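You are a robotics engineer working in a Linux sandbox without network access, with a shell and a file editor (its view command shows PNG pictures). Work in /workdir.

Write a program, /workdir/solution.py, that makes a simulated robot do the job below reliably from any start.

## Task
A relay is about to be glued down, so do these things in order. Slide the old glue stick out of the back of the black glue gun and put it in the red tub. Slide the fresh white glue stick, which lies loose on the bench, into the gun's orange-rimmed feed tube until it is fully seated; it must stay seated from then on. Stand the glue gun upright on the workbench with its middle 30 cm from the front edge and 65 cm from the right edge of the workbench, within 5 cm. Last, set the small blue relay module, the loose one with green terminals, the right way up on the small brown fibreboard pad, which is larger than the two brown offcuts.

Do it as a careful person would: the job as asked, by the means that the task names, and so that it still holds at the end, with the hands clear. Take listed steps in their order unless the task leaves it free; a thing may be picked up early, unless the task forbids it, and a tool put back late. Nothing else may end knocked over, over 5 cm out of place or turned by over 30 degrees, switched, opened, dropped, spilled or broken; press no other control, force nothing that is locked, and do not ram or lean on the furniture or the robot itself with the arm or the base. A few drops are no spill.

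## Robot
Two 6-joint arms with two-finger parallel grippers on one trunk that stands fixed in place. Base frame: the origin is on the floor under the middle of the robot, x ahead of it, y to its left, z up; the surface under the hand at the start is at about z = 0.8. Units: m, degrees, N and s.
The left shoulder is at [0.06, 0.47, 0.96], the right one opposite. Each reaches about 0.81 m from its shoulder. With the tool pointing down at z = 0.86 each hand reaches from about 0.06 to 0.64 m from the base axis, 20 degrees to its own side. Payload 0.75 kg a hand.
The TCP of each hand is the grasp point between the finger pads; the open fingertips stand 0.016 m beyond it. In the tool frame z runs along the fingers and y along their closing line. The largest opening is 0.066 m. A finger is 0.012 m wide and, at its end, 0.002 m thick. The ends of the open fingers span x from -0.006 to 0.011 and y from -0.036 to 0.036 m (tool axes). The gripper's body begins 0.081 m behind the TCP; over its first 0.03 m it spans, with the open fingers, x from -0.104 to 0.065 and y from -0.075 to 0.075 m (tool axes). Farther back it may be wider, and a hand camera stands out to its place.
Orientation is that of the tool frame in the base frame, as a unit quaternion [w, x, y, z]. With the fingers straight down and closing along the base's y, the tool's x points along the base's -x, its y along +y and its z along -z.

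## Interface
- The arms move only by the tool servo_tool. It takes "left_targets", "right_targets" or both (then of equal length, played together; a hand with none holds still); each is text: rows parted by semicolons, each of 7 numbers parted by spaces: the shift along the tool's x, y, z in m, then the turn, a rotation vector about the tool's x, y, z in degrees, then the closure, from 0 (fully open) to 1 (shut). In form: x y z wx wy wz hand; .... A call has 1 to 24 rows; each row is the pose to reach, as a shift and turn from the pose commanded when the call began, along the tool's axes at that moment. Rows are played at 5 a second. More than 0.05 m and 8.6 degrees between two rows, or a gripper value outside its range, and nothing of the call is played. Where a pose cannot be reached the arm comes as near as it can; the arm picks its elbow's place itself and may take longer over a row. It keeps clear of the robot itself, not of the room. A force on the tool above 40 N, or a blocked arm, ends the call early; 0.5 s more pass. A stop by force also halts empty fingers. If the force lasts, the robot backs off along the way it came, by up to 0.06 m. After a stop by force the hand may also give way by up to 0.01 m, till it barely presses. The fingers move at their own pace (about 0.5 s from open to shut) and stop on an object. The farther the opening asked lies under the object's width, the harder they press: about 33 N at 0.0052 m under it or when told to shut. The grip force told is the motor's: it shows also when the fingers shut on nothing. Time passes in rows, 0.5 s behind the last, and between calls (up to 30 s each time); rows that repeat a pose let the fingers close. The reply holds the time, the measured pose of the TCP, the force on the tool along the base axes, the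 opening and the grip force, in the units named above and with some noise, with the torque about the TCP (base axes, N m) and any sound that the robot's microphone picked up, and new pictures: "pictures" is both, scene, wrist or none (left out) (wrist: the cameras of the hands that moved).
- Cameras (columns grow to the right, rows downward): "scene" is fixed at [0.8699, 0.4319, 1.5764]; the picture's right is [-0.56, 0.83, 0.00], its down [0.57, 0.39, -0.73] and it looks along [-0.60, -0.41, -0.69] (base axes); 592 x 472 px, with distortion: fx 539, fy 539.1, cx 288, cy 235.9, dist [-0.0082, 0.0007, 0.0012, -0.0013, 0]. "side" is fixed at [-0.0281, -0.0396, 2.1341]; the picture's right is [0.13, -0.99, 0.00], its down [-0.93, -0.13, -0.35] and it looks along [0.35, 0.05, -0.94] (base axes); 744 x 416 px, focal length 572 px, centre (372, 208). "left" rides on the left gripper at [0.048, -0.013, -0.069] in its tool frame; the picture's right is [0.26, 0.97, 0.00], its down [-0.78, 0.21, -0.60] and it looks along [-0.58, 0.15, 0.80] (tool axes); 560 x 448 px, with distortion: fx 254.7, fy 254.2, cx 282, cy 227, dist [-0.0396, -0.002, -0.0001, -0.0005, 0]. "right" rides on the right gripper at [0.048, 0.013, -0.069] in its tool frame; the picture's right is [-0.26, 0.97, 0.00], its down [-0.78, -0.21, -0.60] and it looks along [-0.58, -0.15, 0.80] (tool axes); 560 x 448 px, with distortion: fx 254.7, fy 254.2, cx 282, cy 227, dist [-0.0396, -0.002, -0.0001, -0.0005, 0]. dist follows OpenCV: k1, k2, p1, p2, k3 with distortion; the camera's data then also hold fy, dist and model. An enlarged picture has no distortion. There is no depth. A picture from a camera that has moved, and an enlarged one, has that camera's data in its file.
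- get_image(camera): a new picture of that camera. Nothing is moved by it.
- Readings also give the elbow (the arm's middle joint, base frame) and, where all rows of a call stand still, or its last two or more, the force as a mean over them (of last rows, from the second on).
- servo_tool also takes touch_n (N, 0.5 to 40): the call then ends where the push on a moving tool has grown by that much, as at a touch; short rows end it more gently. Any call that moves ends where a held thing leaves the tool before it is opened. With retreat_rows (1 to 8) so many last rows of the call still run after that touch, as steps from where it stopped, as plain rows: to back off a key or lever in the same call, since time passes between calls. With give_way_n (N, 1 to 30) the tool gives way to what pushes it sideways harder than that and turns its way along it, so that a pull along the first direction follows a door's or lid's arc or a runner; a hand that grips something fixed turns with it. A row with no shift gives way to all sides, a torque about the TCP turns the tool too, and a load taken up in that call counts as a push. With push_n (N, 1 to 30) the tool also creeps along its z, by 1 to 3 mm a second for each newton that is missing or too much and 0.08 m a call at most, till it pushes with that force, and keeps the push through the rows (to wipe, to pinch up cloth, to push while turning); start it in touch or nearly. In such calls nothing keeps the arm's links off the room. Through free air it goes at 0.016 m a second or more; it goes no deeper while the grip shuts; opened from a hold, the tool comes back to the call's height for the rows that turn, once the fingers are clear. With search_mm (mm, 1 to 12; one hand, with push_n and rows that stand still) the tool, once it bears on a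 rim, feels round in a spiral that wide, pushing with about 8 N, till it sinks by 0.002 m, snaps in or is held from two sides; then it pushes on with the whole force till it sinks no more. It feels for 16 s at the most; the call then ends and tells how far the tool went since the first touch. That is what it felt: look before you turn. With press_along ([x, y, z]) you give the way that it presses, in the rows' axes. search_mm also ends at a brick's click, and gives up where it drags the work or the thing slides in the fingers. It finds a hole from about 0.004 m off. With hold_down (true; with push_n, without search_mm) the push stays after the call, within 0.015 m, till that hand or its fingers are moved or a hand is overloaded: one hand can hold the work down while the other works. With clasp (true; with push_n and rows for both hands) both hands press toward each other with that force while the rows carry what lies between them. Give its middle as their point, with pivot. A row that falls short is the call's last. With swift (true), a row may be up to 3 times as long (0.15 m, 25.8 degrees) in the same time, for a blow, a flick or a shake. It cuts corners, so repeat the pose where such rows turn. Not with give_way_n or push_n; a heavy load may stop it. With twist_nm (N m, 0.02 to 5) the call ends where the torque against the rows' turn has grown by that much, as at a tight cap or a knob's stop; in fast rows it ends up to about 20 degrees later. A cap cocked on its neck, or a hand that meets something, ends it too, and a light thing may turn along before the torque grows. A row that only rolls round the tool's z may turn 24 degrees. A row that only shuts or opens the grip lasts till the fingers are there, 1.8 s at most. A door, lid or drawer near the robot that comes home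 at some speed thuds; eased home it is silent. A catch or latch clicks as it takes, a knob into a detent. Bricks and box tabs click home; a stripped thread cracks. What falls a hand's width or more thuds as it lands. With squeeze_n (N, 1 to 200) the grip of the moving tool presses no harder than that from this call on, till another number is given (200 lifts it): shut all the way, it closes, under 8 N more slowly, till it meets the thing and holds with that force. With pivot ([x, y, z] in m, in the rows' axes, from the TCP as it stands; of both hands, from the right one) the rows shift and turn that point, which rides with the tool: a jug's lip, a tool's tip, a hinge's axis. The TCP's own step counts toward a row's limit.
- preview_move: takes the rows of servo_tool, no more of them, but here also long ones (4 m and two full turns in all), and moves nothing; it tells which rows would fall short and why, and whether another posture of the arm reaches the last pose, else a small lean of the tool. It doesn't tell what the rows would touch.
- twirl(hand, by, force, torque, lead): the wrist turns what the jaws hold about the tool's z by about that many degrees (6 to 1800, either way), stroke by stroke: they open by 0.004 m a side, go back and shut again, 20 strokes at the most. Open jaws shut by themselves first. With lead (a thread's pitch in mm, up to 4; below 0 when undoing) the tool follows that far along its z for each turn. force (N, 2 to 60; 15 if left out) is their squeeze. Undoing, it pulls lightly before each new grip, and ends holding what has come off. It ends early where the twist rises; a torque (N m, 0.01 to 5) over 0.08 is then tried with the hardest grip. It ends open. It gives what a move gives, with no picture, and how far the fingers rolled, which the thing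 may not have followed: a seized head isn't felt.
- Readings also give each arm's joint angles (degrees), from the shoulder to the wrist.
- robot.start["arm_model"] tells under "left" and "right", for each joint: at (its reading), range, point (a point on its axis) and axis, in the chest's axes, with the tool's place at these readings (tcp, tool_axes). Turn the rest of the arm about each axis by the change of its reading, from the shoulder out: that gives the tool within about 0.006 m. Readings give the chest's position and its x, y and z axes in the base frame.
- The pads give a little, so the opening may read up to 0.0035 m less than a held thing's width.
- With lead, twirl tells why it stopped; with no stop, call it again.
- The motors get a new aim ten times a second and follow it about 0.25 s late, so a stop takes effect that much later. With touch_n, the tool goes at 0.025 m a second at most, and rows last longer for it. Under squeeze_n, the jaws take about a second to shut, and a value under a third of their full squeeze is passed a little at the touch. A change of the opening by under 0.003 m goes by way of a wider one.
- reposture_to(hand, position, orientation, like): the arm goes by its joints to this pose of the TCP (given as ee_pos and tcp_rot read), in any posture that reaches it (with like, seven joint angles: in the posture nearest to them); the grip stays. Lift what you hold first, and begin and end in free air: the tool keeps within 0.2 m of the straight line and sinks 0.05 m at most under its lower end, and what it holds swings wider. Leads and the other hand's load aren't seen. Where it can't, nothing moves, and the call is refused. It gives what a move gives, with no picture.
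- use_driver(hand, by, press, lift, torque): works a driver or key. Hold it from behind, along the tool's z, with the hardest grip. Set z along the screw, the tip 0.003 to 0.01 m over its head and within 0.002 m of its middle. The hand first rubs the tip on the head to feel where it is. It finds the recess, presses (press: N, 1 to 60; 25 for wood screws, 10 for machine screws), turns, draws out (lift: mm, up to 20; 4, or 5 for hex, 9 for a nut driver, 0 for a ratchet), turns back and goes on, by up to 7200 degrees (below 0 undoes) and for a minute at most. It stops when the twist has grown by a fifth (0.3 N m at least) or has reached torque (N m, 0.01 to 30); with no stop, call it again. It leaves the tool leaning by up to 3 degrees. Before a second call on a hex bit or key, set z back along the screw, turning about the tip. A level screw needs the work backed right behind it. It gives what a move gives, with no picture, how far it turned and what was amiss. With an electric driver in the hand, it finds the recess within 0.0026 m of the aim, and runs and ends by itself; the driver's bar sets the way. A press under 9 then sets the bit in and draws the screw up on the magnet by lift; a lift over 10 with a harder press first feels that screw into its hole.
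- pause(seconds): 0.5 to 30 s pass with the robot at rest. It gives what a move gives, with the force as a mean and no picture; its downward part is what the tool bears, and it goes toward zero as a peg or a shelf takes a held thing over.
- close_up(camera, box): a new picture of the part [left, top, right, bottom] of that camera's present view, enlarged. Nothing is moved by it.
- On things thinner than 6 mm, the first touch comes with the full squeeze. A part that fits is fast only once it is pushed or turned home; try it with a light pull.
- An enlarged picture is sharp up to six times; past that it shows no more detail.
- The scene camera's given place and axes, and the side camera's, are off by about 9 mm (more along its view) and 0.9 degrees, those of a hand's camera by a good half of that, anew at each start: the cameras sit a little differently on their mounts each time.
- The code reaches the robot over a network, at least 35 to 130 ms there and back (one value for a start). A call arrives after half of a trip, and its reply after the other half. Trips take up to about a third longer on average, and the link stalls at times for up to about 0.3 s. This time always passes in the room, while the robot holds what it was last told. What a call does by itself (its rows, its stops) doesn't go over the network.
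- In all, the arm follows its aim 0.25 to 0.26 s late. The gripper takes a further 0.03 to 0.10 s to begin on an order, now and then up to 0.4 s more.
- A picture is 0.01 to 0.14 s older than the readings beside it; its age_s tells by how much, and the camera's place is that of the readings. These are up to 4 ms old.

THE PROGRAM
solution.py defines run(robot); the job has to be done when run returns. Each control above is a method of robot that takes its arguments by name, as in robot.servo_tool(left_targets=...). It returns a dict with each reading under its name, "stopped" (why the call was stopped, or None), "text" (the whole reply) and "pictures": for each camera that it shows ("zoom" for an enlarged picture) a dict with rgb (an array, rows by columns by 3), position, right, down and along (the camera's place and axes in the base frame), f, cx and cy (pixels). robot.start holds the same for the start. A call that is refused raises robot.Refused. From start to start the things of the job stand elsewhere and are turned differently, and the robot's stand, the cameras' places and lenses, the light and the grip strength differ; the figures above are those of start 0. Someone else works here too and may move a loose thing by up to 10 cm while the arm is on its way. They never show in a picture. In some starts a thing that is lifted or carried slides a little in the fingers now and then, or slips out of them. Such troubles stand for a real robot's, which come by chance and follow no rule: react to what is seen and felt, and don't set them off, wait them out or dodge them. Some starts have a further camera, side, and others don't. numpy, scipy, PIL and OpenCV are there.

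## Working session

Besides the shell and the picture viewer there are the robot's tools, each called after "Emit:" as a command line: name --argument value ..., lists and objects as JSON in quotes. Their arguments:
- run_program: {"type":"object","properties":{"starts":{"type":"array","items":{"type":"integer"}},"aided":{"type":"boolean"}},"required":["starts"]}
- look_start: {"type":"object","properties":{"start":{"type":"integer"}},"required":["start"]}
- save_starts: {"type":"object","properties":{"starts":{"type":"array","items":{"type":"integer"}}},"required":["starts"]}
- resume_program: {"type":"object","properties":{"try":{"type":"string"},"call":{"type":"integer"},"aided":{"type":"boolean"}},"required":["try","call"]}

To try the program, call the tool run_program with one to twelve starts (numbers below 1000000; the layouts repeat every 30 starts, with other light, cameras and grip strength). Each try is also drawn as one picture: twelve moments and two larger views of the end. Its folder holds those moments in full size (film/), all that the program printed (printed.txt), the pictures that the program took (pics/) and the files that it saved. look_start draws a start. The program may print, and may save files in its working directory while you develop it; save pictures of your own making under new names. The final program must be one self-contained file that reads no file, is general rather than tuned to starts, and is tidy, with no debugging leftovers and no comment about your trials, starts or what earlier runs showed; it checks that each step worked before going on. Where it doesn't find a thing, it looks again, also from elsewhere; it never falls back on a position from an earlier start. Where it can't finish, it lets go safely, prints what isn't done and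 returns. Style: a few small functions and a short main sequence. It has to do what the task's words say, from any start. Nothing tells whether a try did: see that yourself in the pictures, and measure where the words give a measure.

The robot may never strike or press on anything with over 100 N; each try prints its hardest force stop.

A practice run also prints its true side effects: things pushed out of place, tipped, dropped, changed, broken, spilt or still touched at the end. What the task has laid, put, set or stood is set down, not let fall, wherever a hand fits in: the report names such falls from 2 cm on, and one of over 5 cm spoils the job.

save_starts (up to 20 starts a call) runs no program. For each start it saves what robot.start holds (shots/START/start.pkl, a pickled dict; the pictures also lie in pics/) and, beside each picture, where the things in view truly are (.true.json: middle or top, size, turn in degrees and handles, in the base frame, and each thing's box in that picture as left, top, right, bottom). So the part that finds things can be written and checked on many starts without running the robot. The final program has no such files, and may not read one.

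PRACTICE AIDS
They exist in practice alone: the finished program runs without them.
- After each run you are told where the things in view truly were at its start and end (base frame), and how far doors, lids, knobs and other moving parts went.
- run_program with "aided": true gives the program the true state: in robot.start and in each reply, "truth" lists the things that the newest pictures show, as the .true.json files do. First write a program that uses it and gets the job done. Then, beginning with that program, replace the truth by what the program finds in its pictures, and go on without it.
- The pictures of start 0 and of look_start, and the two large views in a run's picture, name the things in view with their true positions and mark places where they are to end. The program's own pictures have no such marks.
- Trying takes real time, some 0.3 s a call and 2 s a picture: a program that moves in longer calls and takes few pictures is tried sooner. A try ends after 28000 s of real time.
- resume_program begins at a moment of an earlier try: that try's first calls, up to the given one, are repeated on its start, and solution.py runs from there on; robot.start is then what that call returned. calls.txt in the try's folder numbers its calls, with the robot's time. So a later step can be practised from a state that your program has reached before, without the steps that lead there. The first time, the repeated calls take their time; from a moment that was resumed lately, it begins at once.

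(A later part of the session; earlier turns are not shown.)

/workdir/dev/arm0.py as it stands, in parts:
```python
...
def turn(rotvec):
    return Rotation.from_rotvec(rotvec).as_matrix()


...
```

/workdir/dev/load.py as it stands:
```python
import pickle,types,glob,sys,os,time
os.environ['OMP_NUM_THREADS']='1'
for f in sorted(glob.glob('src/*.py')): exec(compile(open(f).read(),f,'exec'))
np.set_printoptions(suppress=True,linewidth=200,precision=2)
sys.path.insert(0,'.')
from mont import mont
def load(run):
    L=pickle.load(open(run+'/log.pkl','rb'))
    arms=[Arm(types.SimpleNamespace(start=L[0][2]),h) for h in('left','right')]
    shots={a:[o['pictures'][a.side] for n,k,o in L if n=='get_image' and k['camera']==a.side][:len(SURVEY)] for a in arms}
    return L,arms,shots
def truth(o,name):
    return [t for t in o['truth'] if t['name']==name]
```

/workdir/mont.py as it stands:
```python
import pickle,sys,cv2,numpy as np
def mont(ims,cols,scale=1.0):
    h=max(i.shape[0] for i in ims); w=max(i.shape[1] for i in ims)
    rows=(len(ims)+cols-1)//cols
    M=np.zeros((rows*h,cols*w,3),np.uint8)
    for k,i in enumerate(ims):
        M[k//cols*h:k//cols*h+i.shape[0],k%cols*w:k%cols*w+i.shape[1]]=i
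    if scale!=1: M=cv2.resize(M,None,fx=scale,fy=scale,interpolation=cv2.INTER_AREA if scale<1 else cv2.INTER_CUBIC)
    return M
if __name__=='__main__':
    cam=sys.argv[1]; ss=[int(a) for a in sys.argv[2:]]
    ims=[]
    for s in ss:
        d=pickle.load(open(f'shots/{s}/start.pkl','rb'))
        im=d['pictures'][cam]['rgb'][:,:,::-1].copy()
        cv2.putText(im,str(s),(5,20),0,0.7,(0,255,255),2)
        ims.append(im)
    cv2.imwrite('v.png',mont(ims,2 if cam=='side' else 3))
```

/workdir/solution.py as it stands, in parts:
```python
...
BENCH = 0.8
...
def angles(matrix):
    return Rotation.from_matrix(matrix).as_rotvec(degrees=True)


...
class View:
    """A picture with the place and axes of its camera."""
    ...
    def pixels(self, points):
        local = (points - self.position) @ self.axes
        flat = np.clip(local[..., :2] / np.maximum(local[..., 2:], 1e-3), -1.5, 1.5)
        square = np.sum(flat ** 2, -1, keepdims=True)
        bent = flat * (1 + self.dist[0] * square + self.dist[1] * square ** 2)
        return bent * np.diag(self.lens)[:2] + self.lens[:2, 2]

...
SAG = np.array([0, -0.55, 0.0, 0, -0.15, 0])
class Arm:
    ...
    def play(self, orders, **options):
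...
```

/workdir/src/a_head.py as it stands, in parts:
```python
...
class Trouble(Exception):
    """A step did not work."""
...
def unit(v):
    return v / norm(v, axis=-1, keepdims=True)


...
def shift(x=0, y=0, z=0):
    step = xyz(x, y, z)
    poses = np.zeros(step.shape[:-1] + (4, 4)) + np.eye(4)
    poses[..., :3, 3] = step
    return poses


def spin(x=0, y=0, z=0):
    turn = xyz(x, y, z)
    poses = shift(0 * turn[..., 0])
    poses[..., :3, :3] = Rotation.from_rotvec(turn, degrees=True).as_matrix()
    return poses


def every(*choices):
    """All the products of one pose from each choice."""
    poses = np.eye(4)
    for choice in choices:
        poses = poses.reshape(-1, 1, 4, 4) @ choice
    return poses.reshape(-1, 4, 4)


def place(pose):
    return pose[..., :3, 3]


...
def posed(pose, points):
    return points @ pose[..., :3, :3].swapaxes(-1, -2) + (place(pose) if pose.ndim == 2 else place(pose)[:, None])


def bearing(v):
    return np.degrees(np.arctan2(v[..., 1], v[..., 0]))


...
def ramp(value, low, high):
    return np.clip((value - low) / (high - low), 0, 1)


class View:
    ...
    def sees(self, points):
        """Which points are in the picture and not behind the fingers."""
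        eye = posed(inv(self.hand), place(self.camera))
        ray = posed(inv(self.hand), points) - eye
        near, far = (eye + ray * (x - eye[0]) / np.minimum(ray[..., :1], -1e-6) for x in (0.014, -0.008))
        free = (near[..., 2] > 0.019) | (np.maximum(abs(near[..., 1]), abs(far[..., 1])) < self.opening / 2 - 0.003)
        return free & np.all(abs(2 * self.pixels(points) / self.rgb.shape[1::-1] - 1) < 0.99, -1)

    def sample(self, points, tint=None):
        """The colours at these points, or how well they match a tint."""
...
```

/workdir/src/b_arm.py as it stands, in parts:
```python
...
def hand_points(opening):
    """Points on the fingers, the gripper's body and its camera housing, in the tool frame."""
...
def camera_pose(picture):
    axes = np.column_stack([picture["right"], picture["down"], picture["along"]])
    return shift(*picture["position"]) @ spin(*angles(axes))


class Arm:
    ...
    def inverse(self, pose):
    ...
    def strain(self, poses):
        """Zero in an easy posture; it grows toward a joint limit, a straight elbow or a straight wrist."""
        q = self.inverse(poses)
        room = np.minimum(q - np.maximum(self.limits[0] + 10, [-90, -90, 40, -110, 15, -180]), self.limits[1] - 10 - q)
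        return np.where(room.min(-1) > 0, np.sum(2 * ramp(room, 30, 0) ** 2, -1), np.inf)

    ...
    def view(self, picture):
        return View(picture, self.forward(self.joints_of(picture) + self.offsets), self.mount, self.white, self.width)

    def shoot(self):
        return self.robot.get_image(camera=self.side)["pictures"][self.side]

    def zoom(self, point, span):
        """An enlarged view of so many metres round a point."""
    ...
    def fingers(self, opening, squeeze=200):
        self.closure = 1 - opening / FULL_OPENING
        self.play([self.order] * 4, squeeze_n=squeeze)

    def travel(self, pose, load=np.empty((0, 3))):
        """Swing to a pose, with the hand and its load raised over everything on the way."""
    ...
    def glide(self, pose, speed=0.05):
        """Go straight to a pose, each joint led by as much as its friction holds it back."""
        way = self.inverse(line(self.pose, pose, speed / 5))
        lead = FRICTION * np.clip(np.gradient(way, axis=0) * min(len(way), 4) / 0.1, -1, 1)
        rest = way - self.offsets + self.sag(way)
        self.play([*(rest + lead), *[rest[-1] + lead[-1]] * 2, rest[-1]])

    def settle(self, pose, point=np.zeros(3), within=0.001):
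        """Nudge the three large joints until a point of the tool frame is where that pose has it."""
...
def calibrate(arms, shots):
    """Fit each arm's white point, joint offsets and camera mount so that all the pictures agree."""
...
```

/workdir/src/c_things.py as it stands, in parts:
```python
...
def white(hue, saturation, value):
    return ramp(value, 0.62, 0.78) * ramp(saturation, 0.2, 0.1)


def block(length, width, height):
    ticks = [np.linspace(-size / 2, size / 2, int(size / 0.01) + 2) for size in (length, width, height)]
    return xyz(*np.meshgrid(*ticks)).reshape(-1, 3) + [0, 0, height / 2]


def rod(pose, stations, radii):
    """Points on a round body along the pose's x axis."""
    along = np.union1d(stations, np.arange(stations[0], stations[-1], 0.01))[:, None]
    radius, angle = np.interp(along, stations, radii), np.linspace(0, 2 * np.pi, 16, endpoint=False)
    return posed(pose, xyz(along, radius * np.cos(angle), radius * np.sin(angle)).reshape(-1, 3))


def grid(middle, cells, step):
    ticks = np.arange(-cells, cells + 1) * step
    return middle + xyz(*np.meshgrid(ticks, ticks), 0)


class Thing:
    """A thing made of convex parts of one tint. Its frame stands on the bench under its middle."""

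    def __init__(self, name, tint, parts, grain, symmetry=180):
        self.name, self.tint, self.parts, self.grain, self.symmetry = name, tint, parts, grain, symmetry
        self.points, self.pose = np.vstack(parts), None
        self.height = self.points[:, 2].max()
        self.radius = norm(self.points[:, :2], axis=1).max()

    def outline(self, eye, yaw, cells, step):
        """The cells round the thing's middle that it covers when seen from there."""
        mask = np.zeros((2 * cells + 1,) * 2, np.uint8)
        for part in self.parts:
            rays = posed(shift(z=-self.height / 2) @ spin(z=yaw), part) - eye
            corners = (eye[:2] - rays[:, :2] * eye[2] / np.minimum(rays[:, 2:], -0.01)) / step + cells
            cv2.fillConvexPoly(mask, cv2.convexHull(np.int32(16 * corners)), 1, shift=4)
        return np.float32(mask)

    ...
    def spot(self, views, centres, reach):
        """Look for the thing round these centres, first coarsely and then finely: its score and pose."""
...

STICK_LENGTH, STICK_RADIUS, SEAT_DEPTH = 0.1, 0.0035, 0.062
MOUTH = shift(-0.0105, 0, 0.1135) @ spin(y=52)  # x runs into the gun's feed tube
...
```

```bash
cd /workdir && python - <<'E'
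s=open('src/c_things.py').read()
i=s.index('STICK_LENGTH, STICK_RADIUS, SEAT_DEPTH')
s=s[:i]+'''class Grip:
    """The ways to pinch a thing about a pose's x axis, each with a cost for how far it departs from square."""

    def __init__(self, axis, rolls, leans, depth, width, opening, weight=0.0):
        self.width, self.opening, self.weight = width, opening, weight
        self.poses = every(axis, spin(x=rolls), spin(y=180 - np.array(leans)), spin(z=(0, 180)), shift(-0.0025, 0, -depth))
        self.costs = np.array([(roll / max(rolls)) ** 2 + (lean / 40) ** 2 for roll in rolls for lean in leans for _ in "ab"])


STICK_LENGTH, STICK_RADIUS, SEAT_DEPTH = 0.1, 0.0035, 0.062
TIP = shift(STICK_LENGTH / 2, 0, STICK_RADIUS)  # a stick's leading end
MOUTH = shift(-0.0105, 0, 0.1135) @ spin(y=52)  # x runs into the gun's feed tube
ROUND = np.arange(-180, 180, 15)


def make_gun():
    barrel = rod(MOUTH, [0.002, 0.005, 0.01, 0.025, 0.062, 0.073, 0.092], [0.01, 0.014, 0.016, 0.0173, 0.022, 0.021, 0.013])
    nose = rod(MOUTH, [0.092, 0.122], [0.013, 0.0055])
    handle = rod(MOUTH @ shift(0.043) @ spin(y=89), [0, 0.106], [0.014, 0.014])
    grip = Grip(MOUTH @ shift(0.033), range(-45, 46, 15), (-10, 0, 10, 20), 0.0, 0.036, FULL_OPENING, weight=1.7)
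    return Thing("glue gun", black, [barrel, nose, handle], 0.005, grip, symmetry=360)


def make_stick(name):
    grip = Grip(TIP @ shift(-0.08), range(-10, 11, 5), range(-40, 51, 10), 0.013, 2 * STICK_RADIUS, 0.024)
    return Thing(name, ivory, [rod(TIP, [-STICK_LENGTH, 0], [STICK_RADIUS] * 2)], 0.002, grip)


def make_relay():
    grip = Grip(shift(z=0.011), range(-10, 11, 5), range(0, 41, 10), 0.011, 0.015, 0.042)
    return Thing("relay", blue, [block(0.042, 0.03, 0.002), block(0.019, 0.015, 0.017)], 0.0025, grip)


def make_tub():
    return Thing("tub", red, [block(0.11, 0.09, 0.04)], 0.005)


def make_pad():
    return Thing("pad", brown, [block(0.08, 0.06, 0.006)], 0.004)


'''
s=s.replace('''grain, symmetry=180):
        self.name, self.tint, self.parts, self.grain, self.symmetry = name, tint, parts, grain, symmetry
        self.points, self.pose = np.vstack(parts), None''','''grain, grip=None, symmetry=180):
        self.name, self.tint, self.parts, self.grain, self.grip = name, tint, parts, grain, grip
        self.points, self.symmetry, self.pose = np.vstack(parts), symmetry, None''')
open('src/c_things.py','w').write(s)
E
cat > src/d_sight.py <<'E'
# ---------------------------------------------------------------- sighting along the feed tube

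FINE = 0.0002


def sheet(frame, along, across, slope=0.0):
    """Points on the frame's x-y plane; the rows run along x, sheared by slope."""
    x, y = np.meshgrid(along, across)
    return posed(frame, xyz(x, y + slope * x, 0))


def ring_gauge(view, frame):
    """Where the orange rim lies on the frame's x-y plane: x, y and no slope."""
    ticks = np.arange(-0.02, 0.02, FINE)
    rim = ndimage.binary_opening(view.sample(sheet(frame, ticks, ticks), orange) > 0.5, iterations=2)
    labels, count = ndimage.label(ndimage.binary_dilation(rim, iterations=8))
    for label in sorted(range(1, count + 1), key=lambda label: -np.sum(rim[labels == label])):
        y, x = ticks[np.argwhere(rim & (labels == label))].T
        if 0.012 < np.ptp(y) < 0.019:
            return (x.min() + x.max()) / 2, (y.min() + y.max()) / 2, 0
    raise Trouble("the feed tube's rim is not in sight")


def tip_gauge(view, frame, length=0.048):
    """Where a stick that runs along the frame's x axis ends on its x-y plane: x, y and slope."""
    across, radius = np.arange(-0.018, 0.018, FINE), round(STICK_RADIUS / FINE)

    def edges(along, slope):
        change = ndimage.gaussian_filter(view.sample(sheet(frame, along, across, slope)), (1.5, 2, 0), order=(1, 0, 0))
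        strength = ndimage.maximum_filter1d(np.tanh(norm(change, axis=2) / 0.04), 3, axis=0)
        return np.sqrt(strength[2 * radius:] * strength[:-2 * radius])

    slopes = np.arange(-0.3, 0.3, 0.006)
    scores = np.array([edges(np.arange(-length, 0, 0.001), slope).mean(1) for slope in slopes])
    k, row = np.unravel_index(scores.argmax(), scores.shape)
    along = np.arange(-length, length, 0.0005)
    end = along[np.cumsum(np.minimum(edges(along, slopes[k])[row] / scores.max(), 1) - 0.55).argmax()]
    return end, across[row + radius], slopes[k]


def sighted(views, axis, gauge):
    """A pose corrected by what a gauge reads in views from different sides of its x axis."""
    for _ in range(2):
        turns = spin(x=[bearing(posed(inv(axis), place(view.camera))[1:]) - 90 for view in views])
        read = np.array([gauge(view, axis @ turn) for view, turn in zip(views, turns)])
        (y, y_slope), (z, z_slope) = np.linalg.lstsq(turns[:, 1:3, 1], read[:, 1:], rcond=None)[0]
        axis = axis @ shift(read[:, 0].mean(), y, z) @ spin(*np.degrees([0, -z_slope, y_slope]))
    return axis


E
cat > src/e_job.py <<'E'
# ---------------------------------------------------------------- the job

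# Hand places for looking over the bench: x, y (to the arm's own side), z, yaw (outward), lean.
SURVEY = [(0.27, 0.1, 1.1, -10, 0), (0.33, 0.12, 1.02, -100, 0), (0.47, 0.15, 1.04, -70, 20),
          (0.48, 0.06, 1.03, -25, 35), (0.35, 0.2, 0.99, 25, 25), (0.43, 0.22, 1.1, 5, 3), (0.27, 0.46, 1.12, 0, 0)]
TILES = list(itertools.product((0.3, 0.48, 0.66), np.arange(-0.45, 0.5, 0.18)))
MIDDLE = np.array([0.42, 0.0, BENCH])
CORD = xyz(np.arange(-0.18, -0.07, 0.01), 0, 0.005)
SURE = 0.3


class Job:
    def __init__(self, robot):
        self.arms = [Arm(robot, side) for side in ("left", "right")]
        self.gun, self.relay, self.tub, self.pad = make_gun(), make_relay(), make_tub(), make_pad()
        self.old, self.fresh = make_stick("old stick"), make_stick("fresh stick")
        self.things = [self.gun, self.fresh, self.relay, self.tub, self.pad]

    def other(self, arm):
        return self.arms[arm is self.arms[0]]

    def visit(self, arm, x, y, z, yaw, lean):
        pose = shift(x, arm.sign * y, z) @ spin(z=arm.sign * yaw) @ spin(y=180 - lean)
        if norm(place(arm.pose - pose)) > 0.05:
            arm.travel(pose)
        return arm

    def park(self, *arms):
        for arm in arms:
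            self.visit(arm, *SURVEY[-1])

    def tour(self):
        self.park(*self.arms)
        return {arm: [self.visit(arm, *stop).shoot() for stop in SURVEY] for arm in self.arms}

    def survey(self, shots):
        print(calibrate(self.arms, shots))
        views = [arm.view(picture) for arm in self.arms for picture in shots[arm]]
        for thing in self.things:
            score, thing.pose = thing.spot(views, TILES, 0.1)
            note("survey", thing, score)
        floor = grid(MIDDLE, 180, 0.005)
        seen = np.array([view.sees(floor) for view in views])
        bare = np.sum(seen * [view.sample(floor, white) for view in views], 0) > 0.5 * seen.sum(0) + 0.1
        bare = ndimage.binary_opening(ndimage.binary_closing(bare, iterations=2), iterations=3)
        labels = ndimage.label(bare)[0]
        bare = labels == np.bincount(labels[bare]).argmax()
        self.bare = bare
        front = max(spin(z=np.arange(-15, 15.1, 0.5)), key=lambda turn: np.sum(
            floor[bare] @ turn[:3, 0] < np.percentile(floor[bare] @ turn[:3, 0], 1) + 0.02))
        top = posed(inv(front), floor[bare])
        near = np.percentile(top[:, 0], 0.5)
        right = np.percentile(top[top[:, 0] < near + 0.3, 1], 0.3)
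        self.goal = posed(front, xyz(near + 0.3, right + 0.65, BENCH))
        known = cKDTree(np.vstack([posed(thing.pose, thing.points)[:, :2] for thing in self.things]))
        taken = floor[~bare & (norm(floor - MIDDLE, axis=2) < 0.5) & (floor @ front[:3, 0] > near + 0.02)]
        taken = taken[known.query(taken[:, :2])[0] > 0.03][::3]
        self.clutter = np.vstack([taken + (0, 0, height) for height in (0, 0.02, 0.04)])
        self.open_places = floor[::4, ::4][(ndimage.binary_fill_holes(bare) & (floor @ front[:3, 0] > near + 0.07))[::4, ::4]]

    def gap(self, points, *ignored):
        """How near each set of points comes to anything on the bench but the ignored things."""
        rest = [posed(thing.pose, thing.points) for thing in self.things if thing not in ignored]
        return cKDTree(np.vstack([self.clutter, *rest])).query(points, distance_upper_bound=0.12)[0].min(-1).clip(0, 0.12)

    def effort(self, arm, hands, opening, *ignored):
        """The strain of hand poses, with a charge for coming near anything."""
        cost = arm.strain(hands) + arm.strain(shift(z=0.05) @ hands)
        points = posed(hands[np.isfinite(cost)], hand_points(opening))
        room = np.minimum(self.gap(points, *ignored), points[:, 20:, 2].min(1) - BENCH)
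        cost[np.isfinite(cost)] += np.where(room > 0.008, 3 * ramp(room, 0.025, 0.008), np.inf)
        return cost

    def vantages(self, arm, axis, slants, distance):
        """Hand poses that look at a pose from all round its x axis and slantwise along it."""
        sight = shift(*place(arm.mount)) @ spin(y=-14) @ shift(z=distance)
        return every(axis, spin(x=ROUND), spin(y=180 - np.array(slants)), spin(z=ROUND[::2]), inv(sight))

    def look(self, arm, point):
        self.park(self.other(arm))
        hands = self.vantages(arm, shift(*point) @ spin(y=90), (35, 45, 55, 65, 80), 0.3)
        cost = arm.strain(hands) + 4 * hands[:, 2, 2] + norm(arm.inverse(hands) - arm.q, axis=1) / 200
        cost[posed(hands, hand_points(FULL_OPENING))[..., 2].min(1) < OVERHEAD - 0.01] = np.inf
        arm.travel(hands[cost.argmin()])
        return arm.view(arm.shoot())

    def nearer(self, thing):
        return min(self.arms, key=lambda arm: norm(arm.shoulder - place(thing.pose)))

    def find(self, thing, arm=None):
        """Look for a thing where it was last seen, then from the other side, then all over the bench."""
        arm, middle = arm or self.nearer(thing), posed(thing.pose, xyz(0, 0, thing.height / 2))
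        for eye in (arm, self.other(arm), None):
            if eye:
                score, pose = thing.spot([self.look(eye, middle)], [middle], 0.13)
            else:
                score, pose = thing.spot([a.view(p) for a, shots in self.tour().items() for p in shots], TILES, 0.1)
            if score > SURE:
                thing.pose = pose
                note("find", thing, score)
                return
            print("not found", thing.name, score)
        raise Trouble(f"the {thing.name} is not in sight")

    def plan(self, thing, goals, costs=0.0, *ignored):
        """The easiest way to bring a thing to one of these poses: cost, arm, start, grasp and goal."""
        ways, grip = [], thing.grip
        starts = every(thing.pose, spin(z=np.arange(0, 360, thing.symmetry)))
        for arm in self.arms:
            first = self.effort(arm, starts[:, None] @ grip.poses, grip.opening, thing) + grip.costs
            for k in np.argsort(first.min(0))[:30]:
                if np.isfinite(first[:, k].min()):
                    second = self.effort(arm, goals @ grip.poses[k], grip.opening, thing, *ignored) + costs
                    ways.append((first[:, k].min() + second.min(), arm, starts[first[:, k].argmin()],
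                                 grip.poses[k], goals[second.argmin()]))
        return min(ways, key=lambda way: way[0], default=(np.inf,) * 5)

    def work_places(self):
        """Poses for the gun, away from its final place, where both hands can get at it, with their costs."""
        places = self.open_places[(norm(self.open_places - MIDDLE, axis=1) < 0.16) & (norm(self.open_places - self.goal, axis=1) > 0.075)]
        poses = every(shift(*places.T), spin(z=(135, 150, 165, 180)))
        points = posed(poses, np.vstack([self.gun.points[::8] * (1, 1, 0), CORD]))
        room = self.gap(points, self.gun, self.fresh)
        stick = cKDTree(posed(self.fresh.pose, self.fresh.points)).query(points)[0].min(1)
        costs = (norm(place(poses) - MIDDLE, axis=1) / 0.08) ** 2 + 5 * ramp(room, 0.04, 0.015) + 2 * ramp(stick, 0.08, 0.05)
        best = np.argsort(np.where(room > 0.015, costs, np.inf))[:100]
        return poses[best], costs[best]
E
cat > dev/note.py <<'E'
def note(*a): pass
E
cat > dev/t_plan.py <<'E'
exec(open('dev/load.py').read()); exec(open('dev/note.py').read())
import json
def layout(s):
    th={}
    for f in sorted(glob.glob(f'shots/{s}/pics/*.true.json')):
        for t in json.load(open(f))['things']:
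            if 'centre' in t and 'yaw' in t and t.get('tilt',0)<10: th[t['name']]=shift(*t['centre'][:2],BENCH)@spin(z=t['yaw']+90*(t['name']=='relay module'))
    return [th[k] for k in ('glue gun','hot glue stick','relay module','spent cell tub','fibreboard mounting pad')]
if __name__=='__main__':
  ims=[]
  for run in ('runs/007_start7','runs/007_start9'):
    L,arms,shots=load(run); J=Job(types.SimpleNamespace(start=L[0][2])); J.arms=arms; J.survey(shots); print(J.goal)
    im=np.uint8(J.bare[...,None]*[200,200,200]); 
    for P,c in((J.clutter,(0,0,255)),(J.open_places,(0,160,0))):
        k=np.int32(np.round((P-MIDDLE)/0.005+180)); im[k[:,1],k[:,0]]=c
    ims.append(im)
  cv2.imwrite('v.png',mont(ims,2,2.5))
  pickle.dump((J.goal,J.clutter),open('dev/clutter.pkl','wb'))
E
python dev/t_plan.py
```

```text
794
[ 0.5  -0.07  0.8 ]
640
[ 0.52 -0.04  0.8 ]
```

View /workdir/v.png

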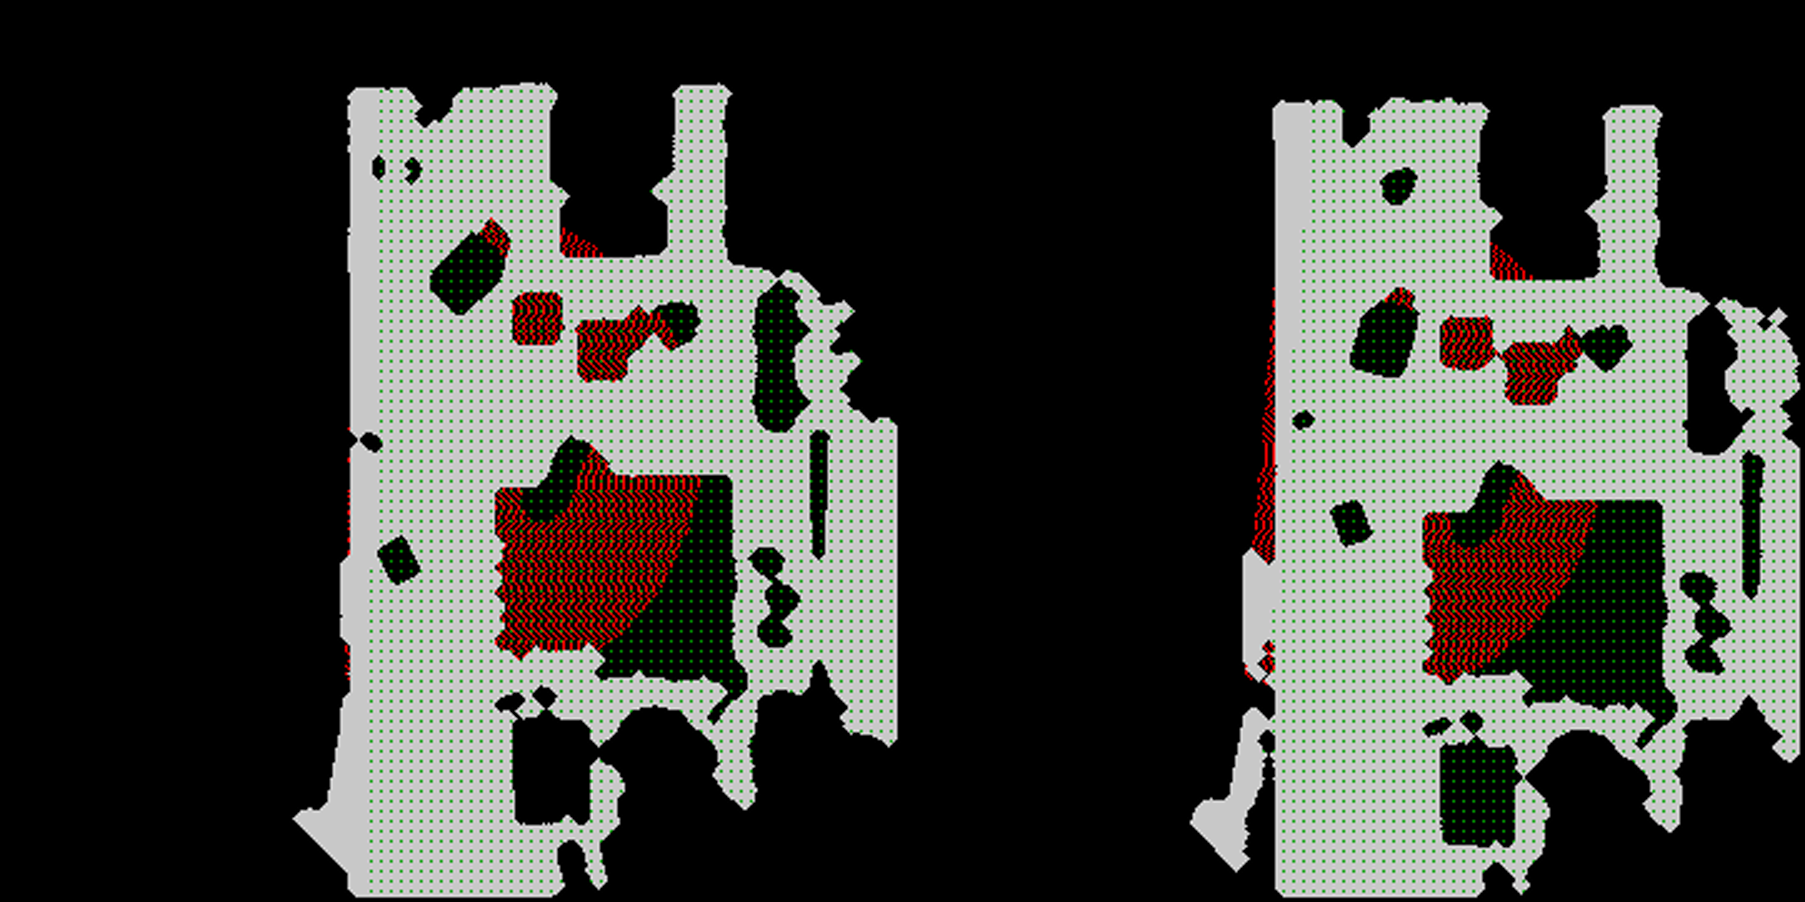

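```bash
cd /workdir && python - <<'E'
s=open('src/e_job.py').read()
i=s.index('        floor = grid(MIDDLE, 180, 0.005)'); j=s.index('    def gap(')
s=s[:i]+'''        corner = bench_corner(views)
        self.goal = posed(corner, xyz(0.3, 0.65, 0))
        top = sheet(corner, np.arange(0.02, 0.6, 0.01), np.arange(0.02, 1.2, 0.01))
        taken = top[ndimage.binary_opening(bareness(views, top) < 0.3, np.ones((2, 2)))]
        for thing in self.things:
            taken = taken[cKDTree(posed(thing.pose, thing.points)[:, :2]).query(taken[:, :2])[0] > 0.025 + thing.height / 3]
        self.clutter = np.vstack([taken + (0, 0, height) for height in (0, 0.02, 0.04)])
        self.open_places = top[2::2, 4::2].reshape(-1, 3)

'''+s[j:]
s=s.replace('''

class Job:''','''

def bareness(views, points):
    """The share of the views in which these points show the bench's own white."""
    seen = np.array([view.sees(points) for view in views])
    return np.sum(seen * [view.sample(points, white) for view in views], 0) / (seen.sum(0) + 0.1)


def bench_corner(views):
    """The pose of the bench's front right corner, from the steepest rises to the bench's white."""
    def rise(frame, along, across):
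        steps = ndimage.gaussian_filter1d(bareness(views, sheet(frame, along, across)).mean(0), 1.5, order=1)
        return steps.max(), frame @ shift(along[steps.argmax()])

    ahead, beside = np.arange(0.05, 0.45, 0.004), np.arange(-0.5, 0.5, 0.02)
    front = max((rise(shift(z=BENCH) @ spin(z=yaw), ahead, beside) for yaw in range(-15, 16)), key=lambda fit: fit[0])[1]
    return rise(front @ spin(z=90), np.arange(-0.95, -0.45, 0.004), np.arange(-0.35, -0.01, 0.01))[1] @ spin(z=-90)


class Job:''')
s+='''
    def free_places(self, thing):
        """Poses for a thing on bare bench, clear of the gun's cord and near both hands, with their costs."""
        places = self.open_places[norm(self.open_places - MIDDLE, axis=1) < 0.3]
        poses = every(shift(*places.T), spin(z=ROUND[::2]))
        points = posed(poses, thing.points[::5])
        room = np.minimum(self.gap(points, thing), cKDTree(posed(self.gun.pose, CORD)).query(points)[0].min(1) - 0.03)
        costs = (norm(place(poses) - MIDDLE + (0.1, 0, 0), axis=1) / 0.12) ** 2 + 5 * ramp(room, 0.06, 0.01)
        best = np.argsort(np.where(room > 0.015, costs, np.inf))[:100]
        return poses[best], costs[best]

    def tub_places(self):
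        turns = spin(z=[way + skew for way in (0, 180) for skew in (-32, 32)])
        return every(self.tub.pose @ shift(z=0.019), turns, spin(y=13), spin(x=ROUND), shift(0.003, 0, -STICK_RADIUS))

    def seats(self, depth):
        return every(self.gun.pose @ MOUTH @ shift(depth), spin(x=ROUND), inv(TIP))

    def watch_places(self, arm):
        """Two poses from which this arm sees the feed tube's mouth from different sides, past the other hand."""
        mouth, worker = self.gun.pose @ MOUTH, self.other(arm)
        hands = np.concatenate([self.vantages(arm, mouth, (20, 30, 40), distance) for distance in (0.22, 0.28)])
        cost = self.effort(arm, hands, FULL_OPENING)
        hands, cost = hands[np.isfinite(cost)], cost[np.isfinite(cost)]
        eyes, other = place(hands @ arm.mount), cKDTree(posed(worker.pose, hand_points(worker.width)))
        rays = place(mouth) + (eyes - place(mouth))[:, None] * np.linspace(0.25, 1, 12)[:, None]
        cost += 10 * ramp(other.query(rays)[0].min(1), 0.045, 0.02)
        cost += 10 * ramp(other.query(posed(hands, hand_points(FULL_OPENING)))[0].min(1), 0.08, 0.03)
        cost += 10 * ramp(posed(hands, hand_points(FULL_OPENING))[..., 2].min(1), OVERHEAD, OVERHEAD - 0.1)
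        sides = unit(posed(inv(mouth), eyes)[:, 1:])
        pairs = cost + cost[:, None] + 8 * (sides @ sides.T) ** 4
        self.watch_cost = pairs.min()
        return hands[list(np.unravel_index(pairs.argmin(), pairs.shape))]
'''
s=s.replace('''    def plan(self, thing, goals, costs=0.0, *ignored):''','''    def plan(self, thing, starts, goals, costs=0.0, *ignored):''').replace('''        starts = every(thing.pose, spin(z=np.arange(0, 360, thing.symmetry)))\n''','')
open('src/e_job.py','w').write(s)
s=open('src/c_things.py').read()
s=s.replace('''    def outline(self''','''    def turns(self):
        """The poses that cannot be told from the thing's own."""
        return every(self.pose, spin(z=np.arange(0, 360, self.symmetry)))

    def outline(self''')
open('src/c_things.py','w').write(s)
E
cat > dev/t_plan2.py <<'E'
__name__='x'; exec(open('dev/t_plan.py').read())
for run in ('runs/007_start7','runs/007_start9')[:1]:
    L,arms,shots=load(run); J=Job(types.SimpleNamespace(start=L[0][2])); J.arms=arms
    if not os.path.exists('dev/cl.pkl'): J.survey(shots); print(J.goal*1000); pickle.dump((J.goal,J.clutter,J.open_places),open('dev/cl.pkl','wb'))
g0,c0,o0=pickle.load(open('dev/cl.pkl','rb'))
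def d(w,th):
    if not np.isfinite(w[0]): return 'NONE         '
    g=w[3]; return f"{w[1].side[0]} {w[0]:4.1f} l{np.degrees(np.arcsin(g[0,2])):3.0f}{'+' if g[0,0]>0 else '-'}"
for s in range(30):
    for th,p in zip((J.gun,J.fresh,J.relay,J.tub,J.pad),layout(s)): th.pose=p
    J.goal=place(J.gun.pose)-(0.109,0.131,0); J.clutter=c0+J.goal-g0; J.open_places=o0+J.goal-g0; t=time.time()
    w=J.plan(J.gun,J.gun.turns(),*J.work_places(),J.fresh); J.gun.pose=w[4]
    out=f"{s:2d} gun {d(w,J.gun)} {place(w[4])[:2]} {bearing(w[4][:,0])%360:.0f}"
    dist=cKDTree(posed(J.fresh.pose,J.fresh.points)).query(posed(J.gun.pose,np.vstack([J.gun.points*(1,1,0),CORD])))[0].min()
    w=J.plan(J.fresh,J.fresh.turns(),J.seats(0.0),0,J.gun)
    if dist<0.05 or w[0]>8:
        w=J.plan(J.fresh,J.fresh.turns(),*J.free_places(J.fresh)); out+=f" aside {d(w,0)}"
        if np.isfinite(w[0]): J.fresh.pose=w[4]; out+=f" {place(w[4])[:2]}"
    w=J.plan(J.old,J.seats(SEAT_DEPTH),J.tub_places(),0,J.tub); out+=f" old {d(w,0)}"
    w=J.plan(J.fresh,J.fresh.turns(),J.seats(0.0),0,J.gun); out+=f" fresh {d(w,0)}"
    if np.isfinite(w[0]):
        a=w[1]; a.pose=w[4]@w[3]; a.width=0.007; H=J.watch_places(J.other(a)); m=inv(J.gun.pose@MOUTH)
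        ph=lambda p:round(90-bearing(posed(m,p)[1:]))
        out+=f" phi {ph(place(a.pose))} watch {J.watch_cost:.1f} {[ph(place(h@a.mount)) for h in H]}"
    w=J.plan(J.relay,J.relay.turns(),every(J.pad.pose@shift(z=0.006),spin(z=ROUND)),0,J.pad); out+=f" relay {d(w,0)}"
    print(out,f'{time.time()-t:.0f}s')
E
python dev/t_plan2.py
```

```text
794
[518. -76. 800.]Traceback (most recent call last):
  File "/workdir/dev/t_plan2.py", line 12, in <module>
    w=J.plan(J.gun,J.gun.turns(),*J.work_places(),J.fresh); J.gun.pose=w[4]
  File "src/e_job.py", line 116, in plan
    first = self.effort(arm, starts[:, None] @ grip.poses, grip.opening, thing) + grip.costs
            ~~~~~~~~~~~^^^^^^^^^^^^^^^^^^^^^^^^^^^^^^^^^^^^^^^^^^^^^^^^^^^^^^^^
  File "src/e_job.py", line 75, in effort
    cost = arm.strain(hands) + arm.strain(shift(z=0.05) @ hands)
           ~~~~~~~~~~^^^^^^^
  File "src/b_arm.py", line 63, in strain
    q = self.inverse(poses)
  File "src/b_arm.py", line 55, in inverse
    wrist = spin(y=rise - drop - 90) @ spin(z=-yaw) @ pose
            ~~~~^^^^^^^^^^^^^^^^^^^^
  File "src/a_head.py", line 43, in spin
    poses[..., :3, :3] = Rotation.from_rotvec(turn, degrees=True).as_matrix()
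                         ~~~~~~~~~~~~~~~~~~~~^^^^^^^^^^^^^^^^^^^^
  File "scipy/spatial/transform/_rotation.pyx", line 1280, in scipy.spatial.transform._rotation.Rotation.from_rotvec
ValueError: Expected `rot_vec` to have shape (3,) or (N, 3), got (1, 56, 3)
```

```bash
cd /workdir && python - <<'E'
s=open('src/a_head.py').read()
s=s.replace("Rotation.from_rotvec(turn, degrees=True).as_matrix()","Rotation.from_rotvec(turn.reshape(-1, 3), degrees=True).as_matrix().reshape(*turn.shape, 3)")
open('src/a_head.py','w').write(s)
E
python dev/t_plan2.py
```

```text
 0 gun l  0.9 l-52+ [ 0.41 -0.03] 165 old r  2.2 l-10+ fresh l  1.1 l  0- phi -65 watch 0.0 [93, 10] relay l  1.5 l 20+ 1s
 1 gun l  5.7 l-50+ [ 0.4  -0.06] 150 old r  2.2 l-10+ fresh l  0.8 l  0- phi -45 watch 0.0 [109, 25] relay NONE          1s
 2 gun l  3.1 l-62+ [0.45 0.03] 165 old r  2.5 l-10+ fresh l  0.4 l 10- phi -60 watch 0.1 [93, 10] relay l  6.2 l 40- 1s
 3 gun l  2.2 l-40+ [ 0.37 -0.02] 135 aside r 11.1 l 30+ [0.29 0.08] old r  2.2 l  0- fresh l  0.2 l-10- phi -45 watch 0.0 [126, 35] relay l  2.4 l 20- 1s
 4 gun l  3.3 l-62+ [ 0.41 -0.  ] 165 aside l  6.6 l 30- [ 0.27 -0.04] old r  2.3 l  0+ fresh r  0.0 l  0+ phi 90 watch 0.0 [-3, -78] relay l  0.0 l  0- 1s
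 5 gun l  2.7 l-52+ [0.41 0.01] 165 aside l  6.5 l 30+ [ 0.27 -0.01] old r  2.4 l  0+ fresh l  0.1 l 10+ phi -60 watch 0.0 [93, 10] relay l  0.7 l 10+ 1s
 6 gun l  4.4 l-50+ [0.44 0.01] 150 aside l  1.3 l 10- [0.32 0.03] old r  2.4 l  0- fresh r  0.5 l 20+ phi 105 watch 0.1 [22, -60] relay NONE          1s
 7 gun l  4.5 l-62+ [ 0.41 -0.01] 165 aside r  2.4 l 20+ [ 0.35 -0.09] old r  2.2 l-10+ fresh r  0.0 l  0- phi 15 watch 4.6 [-42, -78] relay l  0.5 l  0- 1s
 8 gun l  5.1 l-40+ [ 0.33 -0.05] 135 old r  2.2 l-10- fresh r  1.7 l 20+ phi 125 watch 0.2 [-60, 20] relay l  0.8 l 10- 1s
 9 gun l  5.0 l-50+ [ 0.42 -0.04] 150 old r  2.2 l-10- fresh l  2.0 l  0+ phi -40 watch 0.0 [109, 25] relay l  1.1 l 30+ 1s
10 gun l  5.9 l-50+ [ 0.44 -0.  ] 150 aside r  3.9 l 30- [ 0.32 -0.06] old r  2.3 l  0+ fresh r  0.0 l  0+ phi 30 watch 4.7 [-30, -60] relay l  0.7 l  0- 1s
11 gun l  3.2 l-62+ [ 0.47 -0.01] 165 old r  2.5 l  0- fresh r  0.4 l  0+ phi 90 watch 0.5 [0, -75] relay l  1.1 l 20- 1s
12 gun l  2.6 l-62+ [0.49 0.06] 180 old r  3.4 l-10+ fresh l  0.4 l 10+ phi -60 watch 0.5 [78, 15] relay l  0.0 l  0- 1s
13 gun l  2.0 l-62+ [0.47 0.04] 180 old r  2.7 l-10+ fresh l  0.4 l 10- phi -15 watch 2.8 [90, 42] relay l  6.2 l 20- 1s
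14 gun l  4.3 l-50+ [0.42 0.01] 150 aside l  3.3 l 20+ [0.34 0.11] old r  2.3 l  0+ fresh l  0.1 l  0- phi -45 watch 0.0 [109, 25] relay l  0.1 l 10+ 1s
15 gun l  2.6 l-62+ [0.49 0.06] 180 old r  3.4 l-10+ fresh l  0.6 l 10- phi -60 watch 0.5 [78, 15] relay l  0.1 l 10- 1s
16 gun l  2.6 l-52+ [ 0.33 -0.05] 150 old r  2.2 l-10- fresh l  1.4 l 20+ phi -30 watch 0.0 [126, 27] relay l  0.1 l  0+ 1s
17 gun l  4.5 l-62+ [ 0.41 -0.01] 165 aside l  1.1 l 30+ [0.29 0.05] old r  2.2 l-10+ fresh l  0.1 l 10- phi -60 watch 0.0 [93, 10] relay NONE          1s
18 gun l  6.7 l-50+ [0.48 0.04] 150 aside r  0.9 l 20- [ 0.32 -0.08] old r  2.9 l  0+ fresh r  0.6 l 10- phi 95 watch 0.4 [-60, 20] relay l  1.0 l 10+ 1s
19 gun l  2.9 l-40+ [0.45 0.08] 150 old r  2.9 l  0+ fresh l  0.2 l 10- phi -45 watch 0.1 [109, 25] relay l  1.9 l 30- 1s
20 gun l  2.2 l-40+ [ 0.37 -0.02] 135 old r  2.2 l  0- fresh r  3.1 l 40- phi 125 watch 0.1 [37, -38] relay l  0.4 l 20- 1s
21 gun l  4.8 l-50+ [ 0.42 -0.04] 150 aside NONE          old r  2.2 l-10- fresh NONE          relay l  0.3 l 10- 1s
22 gun l  1.7 l-62+ [0.41 0.06] 180 old r  2.5 l  0- fresh r  0.3 l 10- phi 75 watch 0.0 [5, 267] relay l  4.0 l 40- 1s
23 gun l  3.8 l-40- [0.48 0.07] 150 old r  3.2 l  0+ fresh l  0.0 l  0- phi 15 watch 7.6 [109, 95] relay l  0.6 l 20- 1s
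24 gun l  2.5 l-52+ [0.43 0.11] 180 old r  3.5 l  0- fresh l  1.5 l 30- phi -70 watch 0.5 [9, 90] relay l  2.5 l 30- 1s
25 gun l  3.2 l-40+ [0.47 0.08] 165 old r  3.5 l  0+ fresh r  1.8 l 10- phi 85 watch 0.1 [-52, 20] relay l  0.3 l  0+ 1s
26 gun l  3.5 l-62+ [0.41 0.04] 180 aside NONE          old r  2.3 l-10+ fresh NONE          relay l  3.9 l  0+ 1s
27 gun l  4.4 l-62+ [0.51 0.01] 165 old r  2.9 l  0- fresh r  0.8 l 10- phi 75 watch 0.5 [0, -60] relay r  0.9 l 20- 1s
28 gun l  2.1 l-52+ [ 0.45 -0.03] 165 old r  2.2 l-10+ fresh l  2.5 l-20- phi -65 watch 0.0 [93, 10] relay l  0.1 l  0- 1s
29 gun l  1.7 l-62+ [0.41 0.06] 180 old r  2.5 l  0- fresh r  0.3 l 10- phi 75 watch 0.0 [5, 267] relay l  0.0 l  0- 1s
```

```bash
cd /workdir && python - <<'E'
s=open('src/e_job.py').read()
s=s.replace('''    def seats(self, depth):
        return every(self.gun.pose @ MOUTH @ shift(depth), spin(x=ROUND), inv(TIP))''','''    def seats(self, depth, rolls=ROUND):
        return every(self.gun.pose @ MOUTH @ shift(depth), spin(x=rolls), inv(TIP))''')
s+='''
    def recheck(self, arm, thing):
        """Take a close look at a thing from where the hand is; gives the small correction to its pose."""
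        before = thing.pose
        score, pose = thing.spot([arm.view(arm.shoot())], [place(before)], 0.13)
        print("recheck", thing.name, round(score, 2), place(pose - before) * 1000)
        if score > SURE:
            thing.pose = pose
            thing.pose = min(thing.turns(), key=lambda turn: norm(turn - before))
            note("recheck", thing, score)
        if score < SURE or norm(posed(thing.pose, thing.points) - posed(before, thing.points), axis=1).max() > 0.015:
            raise Trouble(f"the {thing.name} is no longer where it was")
        return thing.pose @ inv(before)

    def holds(self, arm, thing):
        if abs(arm.width - thing.grip.width) > 0.6 * thing.grip.width:
            raise Trouble(f"the {thing.name} is not in the fingers")

    def seize(self, thing, way, base=None, press=0.0):
        cost, arm, start, grasp, _ = way
        if not np.isfinite(cost):
            raise Trouble(f"the {thing.name} is out of reach")
        self.park(self.other(arm))
        arm.travel(start @ grasp @ shift(z=-0.08))
        start = self.recheck(arm, base or thing) @ start
        arm.fingers(thing.grip.opening)
        arm.glide(start @ grasp @ shift(z=-0.02))
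        arm.settle(start @ grasp @ shift(z=-0.02))
        arm.glide(shift(z=-press) @ start @ grasp, 0.025)
        if not press:
            arm.settle(start @ grasp)
        print("at grasp", place(inv(start @ grasp) @ arm.pose) * 1000, angles(inv(start @ grasp) @ arm.pose))
        peek(place(arm.pose))
        arm.fingers(0)
        print("closed", arm.width, place(inv(start @ grasp) @ arm.pose) * 1000)
        self.holds(arm, thing)
        return arm, inv(arm.pose) @ start

    def release(self, arm, thing):
        arm.weight = 0.0
        arm.play(np.linspace(arm.order, arm.q - arm.offsets + SAG, 4))
        arm.fingers(thing.grip.width + 0.008)
        arm.fingers(thing.grip.opening)
        arm.glide(arm.pose @ shift(z=-0.06))
        arm.fingers(FULL_OPENING)

    def carry_gun(self, way):
        arm, held = self.seize(self.gun, way)
        arm.weight, end = self.gun.grip.weight, way[4] @ inv(held)
        for pose, speed in [(shift(z=0.03) @ arm.pose, 0.03), (shift(z=0.03) @ end, 0.07), (shift(z=0.008) @ end, 0.03), (shift(z=-0.003) @ end, 0.015)]:
            arm.glide(pose, speed)
            print("carry", arm.width, place(arm.pose - pose) * 1000, arm.q - arm.inverse(pose))
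            self.gun.pose = arm.pose @ held
            peek(place(arm.pose), 0.3)
            note("carry", self.gun, 0)
            self.holds(arm, self.gun)
        self.release(arm, self.gun)
        self.gun.pose = way[4]

    def move(self, thing, way, base=None):
        arm, held = self.seize(thing, way, press=0.0 if thing is self.relay else 0.005)
        arm.glide(shift(z=0.05) @ arm.pose)
        self.put(arm, thing, held, way[4], base)

    def put(self, arm, thing, held, goal, base):
        self.holds(arm, thing)
        arm.travel(shift(z=0.1) @ goal @ inv(held), posed(held, thing.points))
        self.holds(arm, thing)
        if base:
            goal = self.recheck(arm, base) @ goal
        end = goal @ inv(held)
        arm.glide(shift(z=0.04) @ end)
        arm.settle(shift(z=0.04) @ end, within=0.002)
        arm.glide(shift(z=-0.001) @ end, 0.03)
        peek(place(arm.pose))
        self.release(arm, thing)
        thing.pose = goal

    def pull_old(self):
        self.find(self.gun, self.arms[1])
        way = self.plan(self.old, self.seats(SEAT_DEPTH), self.tub_places(), 0, self.tub)
        way = (*way[:3], way[3] @ shift(z=0.004), way[4])
        arm, held = self.seize(self.old, way, self.gun)
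        for step in (0.035, 0.04):
            arm.glide(arm.pose @ held @ shift(-step) @ inv(held), 0.025)
            peek(place(arm.pose), 0.25)
            note("pull", self.gun, 0)
        self.put(arm, self.old, held, way[4], self.tub)

    def feed(self):
        self.find(self.gun)
        self.find(self.fresh)
        rolls = ROUND[abs(abs(ROUND) - 80) < 45]
        way = self.plan(self.fresh, self.fresh.turns(), self.seats(0, rolls), 0, self.gun)
        arm, held = self.seize(self.fresh, way, press=0.005)
        arm.glide(shift(z=0.05) @ arm.pose)
        self.holds(arm, self.fresh)
        mouth, tip, watcher = way[4] @ TIP, held @ TIP, self.other(arm)
        arm.travel(mouth @ shift(-0.025) @ inv(tip), posed(held, self.fresh.points))
        places = self.watch_places(watcher)
        for gap in (0.018, 0.008, 0.005):
            self.holds(arm, self.fresh)
            arm.glide(mouth @ shift(-gap) @ inv(tip), 0.02)
            arm.settle(mouth @ shift(-gap) @ inv(tip), place(tip), 0.0004)
            views, places = [], places[::-1]
            for pose in places:
                watcher.travel(pose)
                views.append(watcher.zoom(place(mouth @ shift(-0.025)), 0.1))
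            arm.play([arm.order])
            DUMP.append((views, mouth, arm.pose @ tip))
            m2 = sighted(views, mouth, ring_gauge)
            t2 = inv(arm.pose) @ sighted(views, arm.pose @ tip, tip_gauge)
            print("mouth fix", place(inv(mouth) @ m2) * 1000, "tip fix", place(inv(tip) @ t2) * 1000, angles(inv(tip) @ t2))
            mouth, tip = m2, t2
            print("   tip in mouth", place(inv(mouth) @ arm.pose @ tip) * 1000, angles(inv(mouth) @ arm.pose @ tip))
        for depth in (-0.003, -0.001, 0.001, 0.003):
            arm.settle(mouth @ shift(depth) @ inv(tip), place(tip), 0.0004)
            print("   step", depth, place(inv(mouth) @ arm.pose @ tip) * 1000)
        watcher.zoom(place(mouth), 0.06)
        for depth in (0.02, 0.04, 0.06):
            arm.glide(mouth @ shift(depth) @ inv(tip), 0.015)
            print("   slide", depth, place(inv(mouth) @ arm.pose @ tip) * 1000)
            watcher.zoom(place(mouth @ shift(-0.025)), 0.1)
            note("slide", self.gun, 0)
        self.release(arm, self.fresh)
        watcher.zoom(place(mouth @ shift(-0.025)), 0.1)
        self.fresh.pose = self.seats(SEAT_DEPTH)[0]


def run(robot):
    job = Job(robot)
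    job.survey(job.tour())
    job.find(job.gun)
    job.carry_gun(job.plan(job.gun, job.gun.turns(), *job.work_places(), job.fresh))
    job.pull_old()
    job.feed()
    job.find(job.gun, job.arms[0])
    job.things.remove(job.fresh)
    job.carry_gun(job.plan(job.gun, job.gun.turns(), every(shift(*job.goal), spin(z=(135, 150, 165, 180)))))
    job.find(job.relay)
    job.move(job.relay, job.plan(job.relay, job.relay.turns(), every(job.pad.pose @ shift(z=0.006), spin(z=ROUND)), 0, job.pad), job.pad)
    job.park(*job.arms)
'''
open('src/e_job.py','w').write(s)
E
cat > dev/spy.py <<'E'

import pickle as _pk, traceback as _tb
DUMP = []
class Spy:
    def __init__(s, robot):
        s._r = robot; s.log = [('start', {}, robot.start)]; s.start = robot.start; s.Refused = robot.Refused
    def __getattr__(s, name):
        def f(**k):
            o = getattr(s._r, name)(**k); s.log.append((name, k, o)); return o
        return f
    def save(s):
        _pk.dump(s.log, open('log.pkl', 'wb'))
        _pk.dump([([dict(v.__dict__, layers={}, rgb=np.float16(v.rgb)) for v in d[0]], *d[1:]) for d in DUMP], open('dump.pkl', 'wb'))
np.set_printoptions(suppress=True, linewidth=200, precision=1)
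_NAMES = {'glue gun': 'glue gun', 'fresh stick': 'hot glue stick', 'old stick': 'hot glue stick', 'relay': 'relay module', 'tub': 'spent cell tub', 'pad': 'fibreboard mounting pad'}
def note(what, thing, score):
    T = [t for t in SPY.log[-1][2].get('truth', []) if t['name'] == _NAMES[thing.name]]
    out = f'[{len(SPY.log) - 1}] {what} {thing.name} {score:.2f} at {place(thing.pose) * 1000} {bearing(thing.pose[:, 0]):.1f}'
    if T:
        t = min(T, key=lambda t: norm(t['centre'] - place(thing.pose)))
        out += f" err {(posed(thing.pose, xyz(0, 0, min(thing.height / 2, 0.06))) - t['centre']) * 1000} {(bearing(thing.pose[:, 0]) - t['yaw'] + 45) % 90 - 45:.1f} tilt {t['tilt']}"
    print(out)
PEEK = True
def peek(point, span=0.14):
    if not PEEK: return
    p = SPY.start['pictures']['scene']; v = View(p, camera_pose(p), np.eye(4), 255, 0); size = np.array(v.rgb.shape[1::-1])
    half = size / 2 * np.clip(span / norm(point - place(v.camera)) * v.focal[1] / size[1], 0.17, 0.95)
    m = np.clip(v.pixels(point), half, size - half)
    SPY.close_up(camera='scene', box=[int(x) for x in np.r_[m - half, m + half]])
_run = run
def run(robot):
    global SPY
    SPY = Spy(robot)
    try: _run(SPY)
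    except Exception: print(_tb.format_exc()[-600:])
    finally: SPY.save()
E
cat > mk.sh <<'E'
cat src/*.py dev/spy.py > solution.py
[ "$1" = nopeek ] && sed -i 's/^PEEK = True/PEEK = False/' solution.py
python -m py_compile solution.py
E
sh mk.sh
```

```text
(no output)
```

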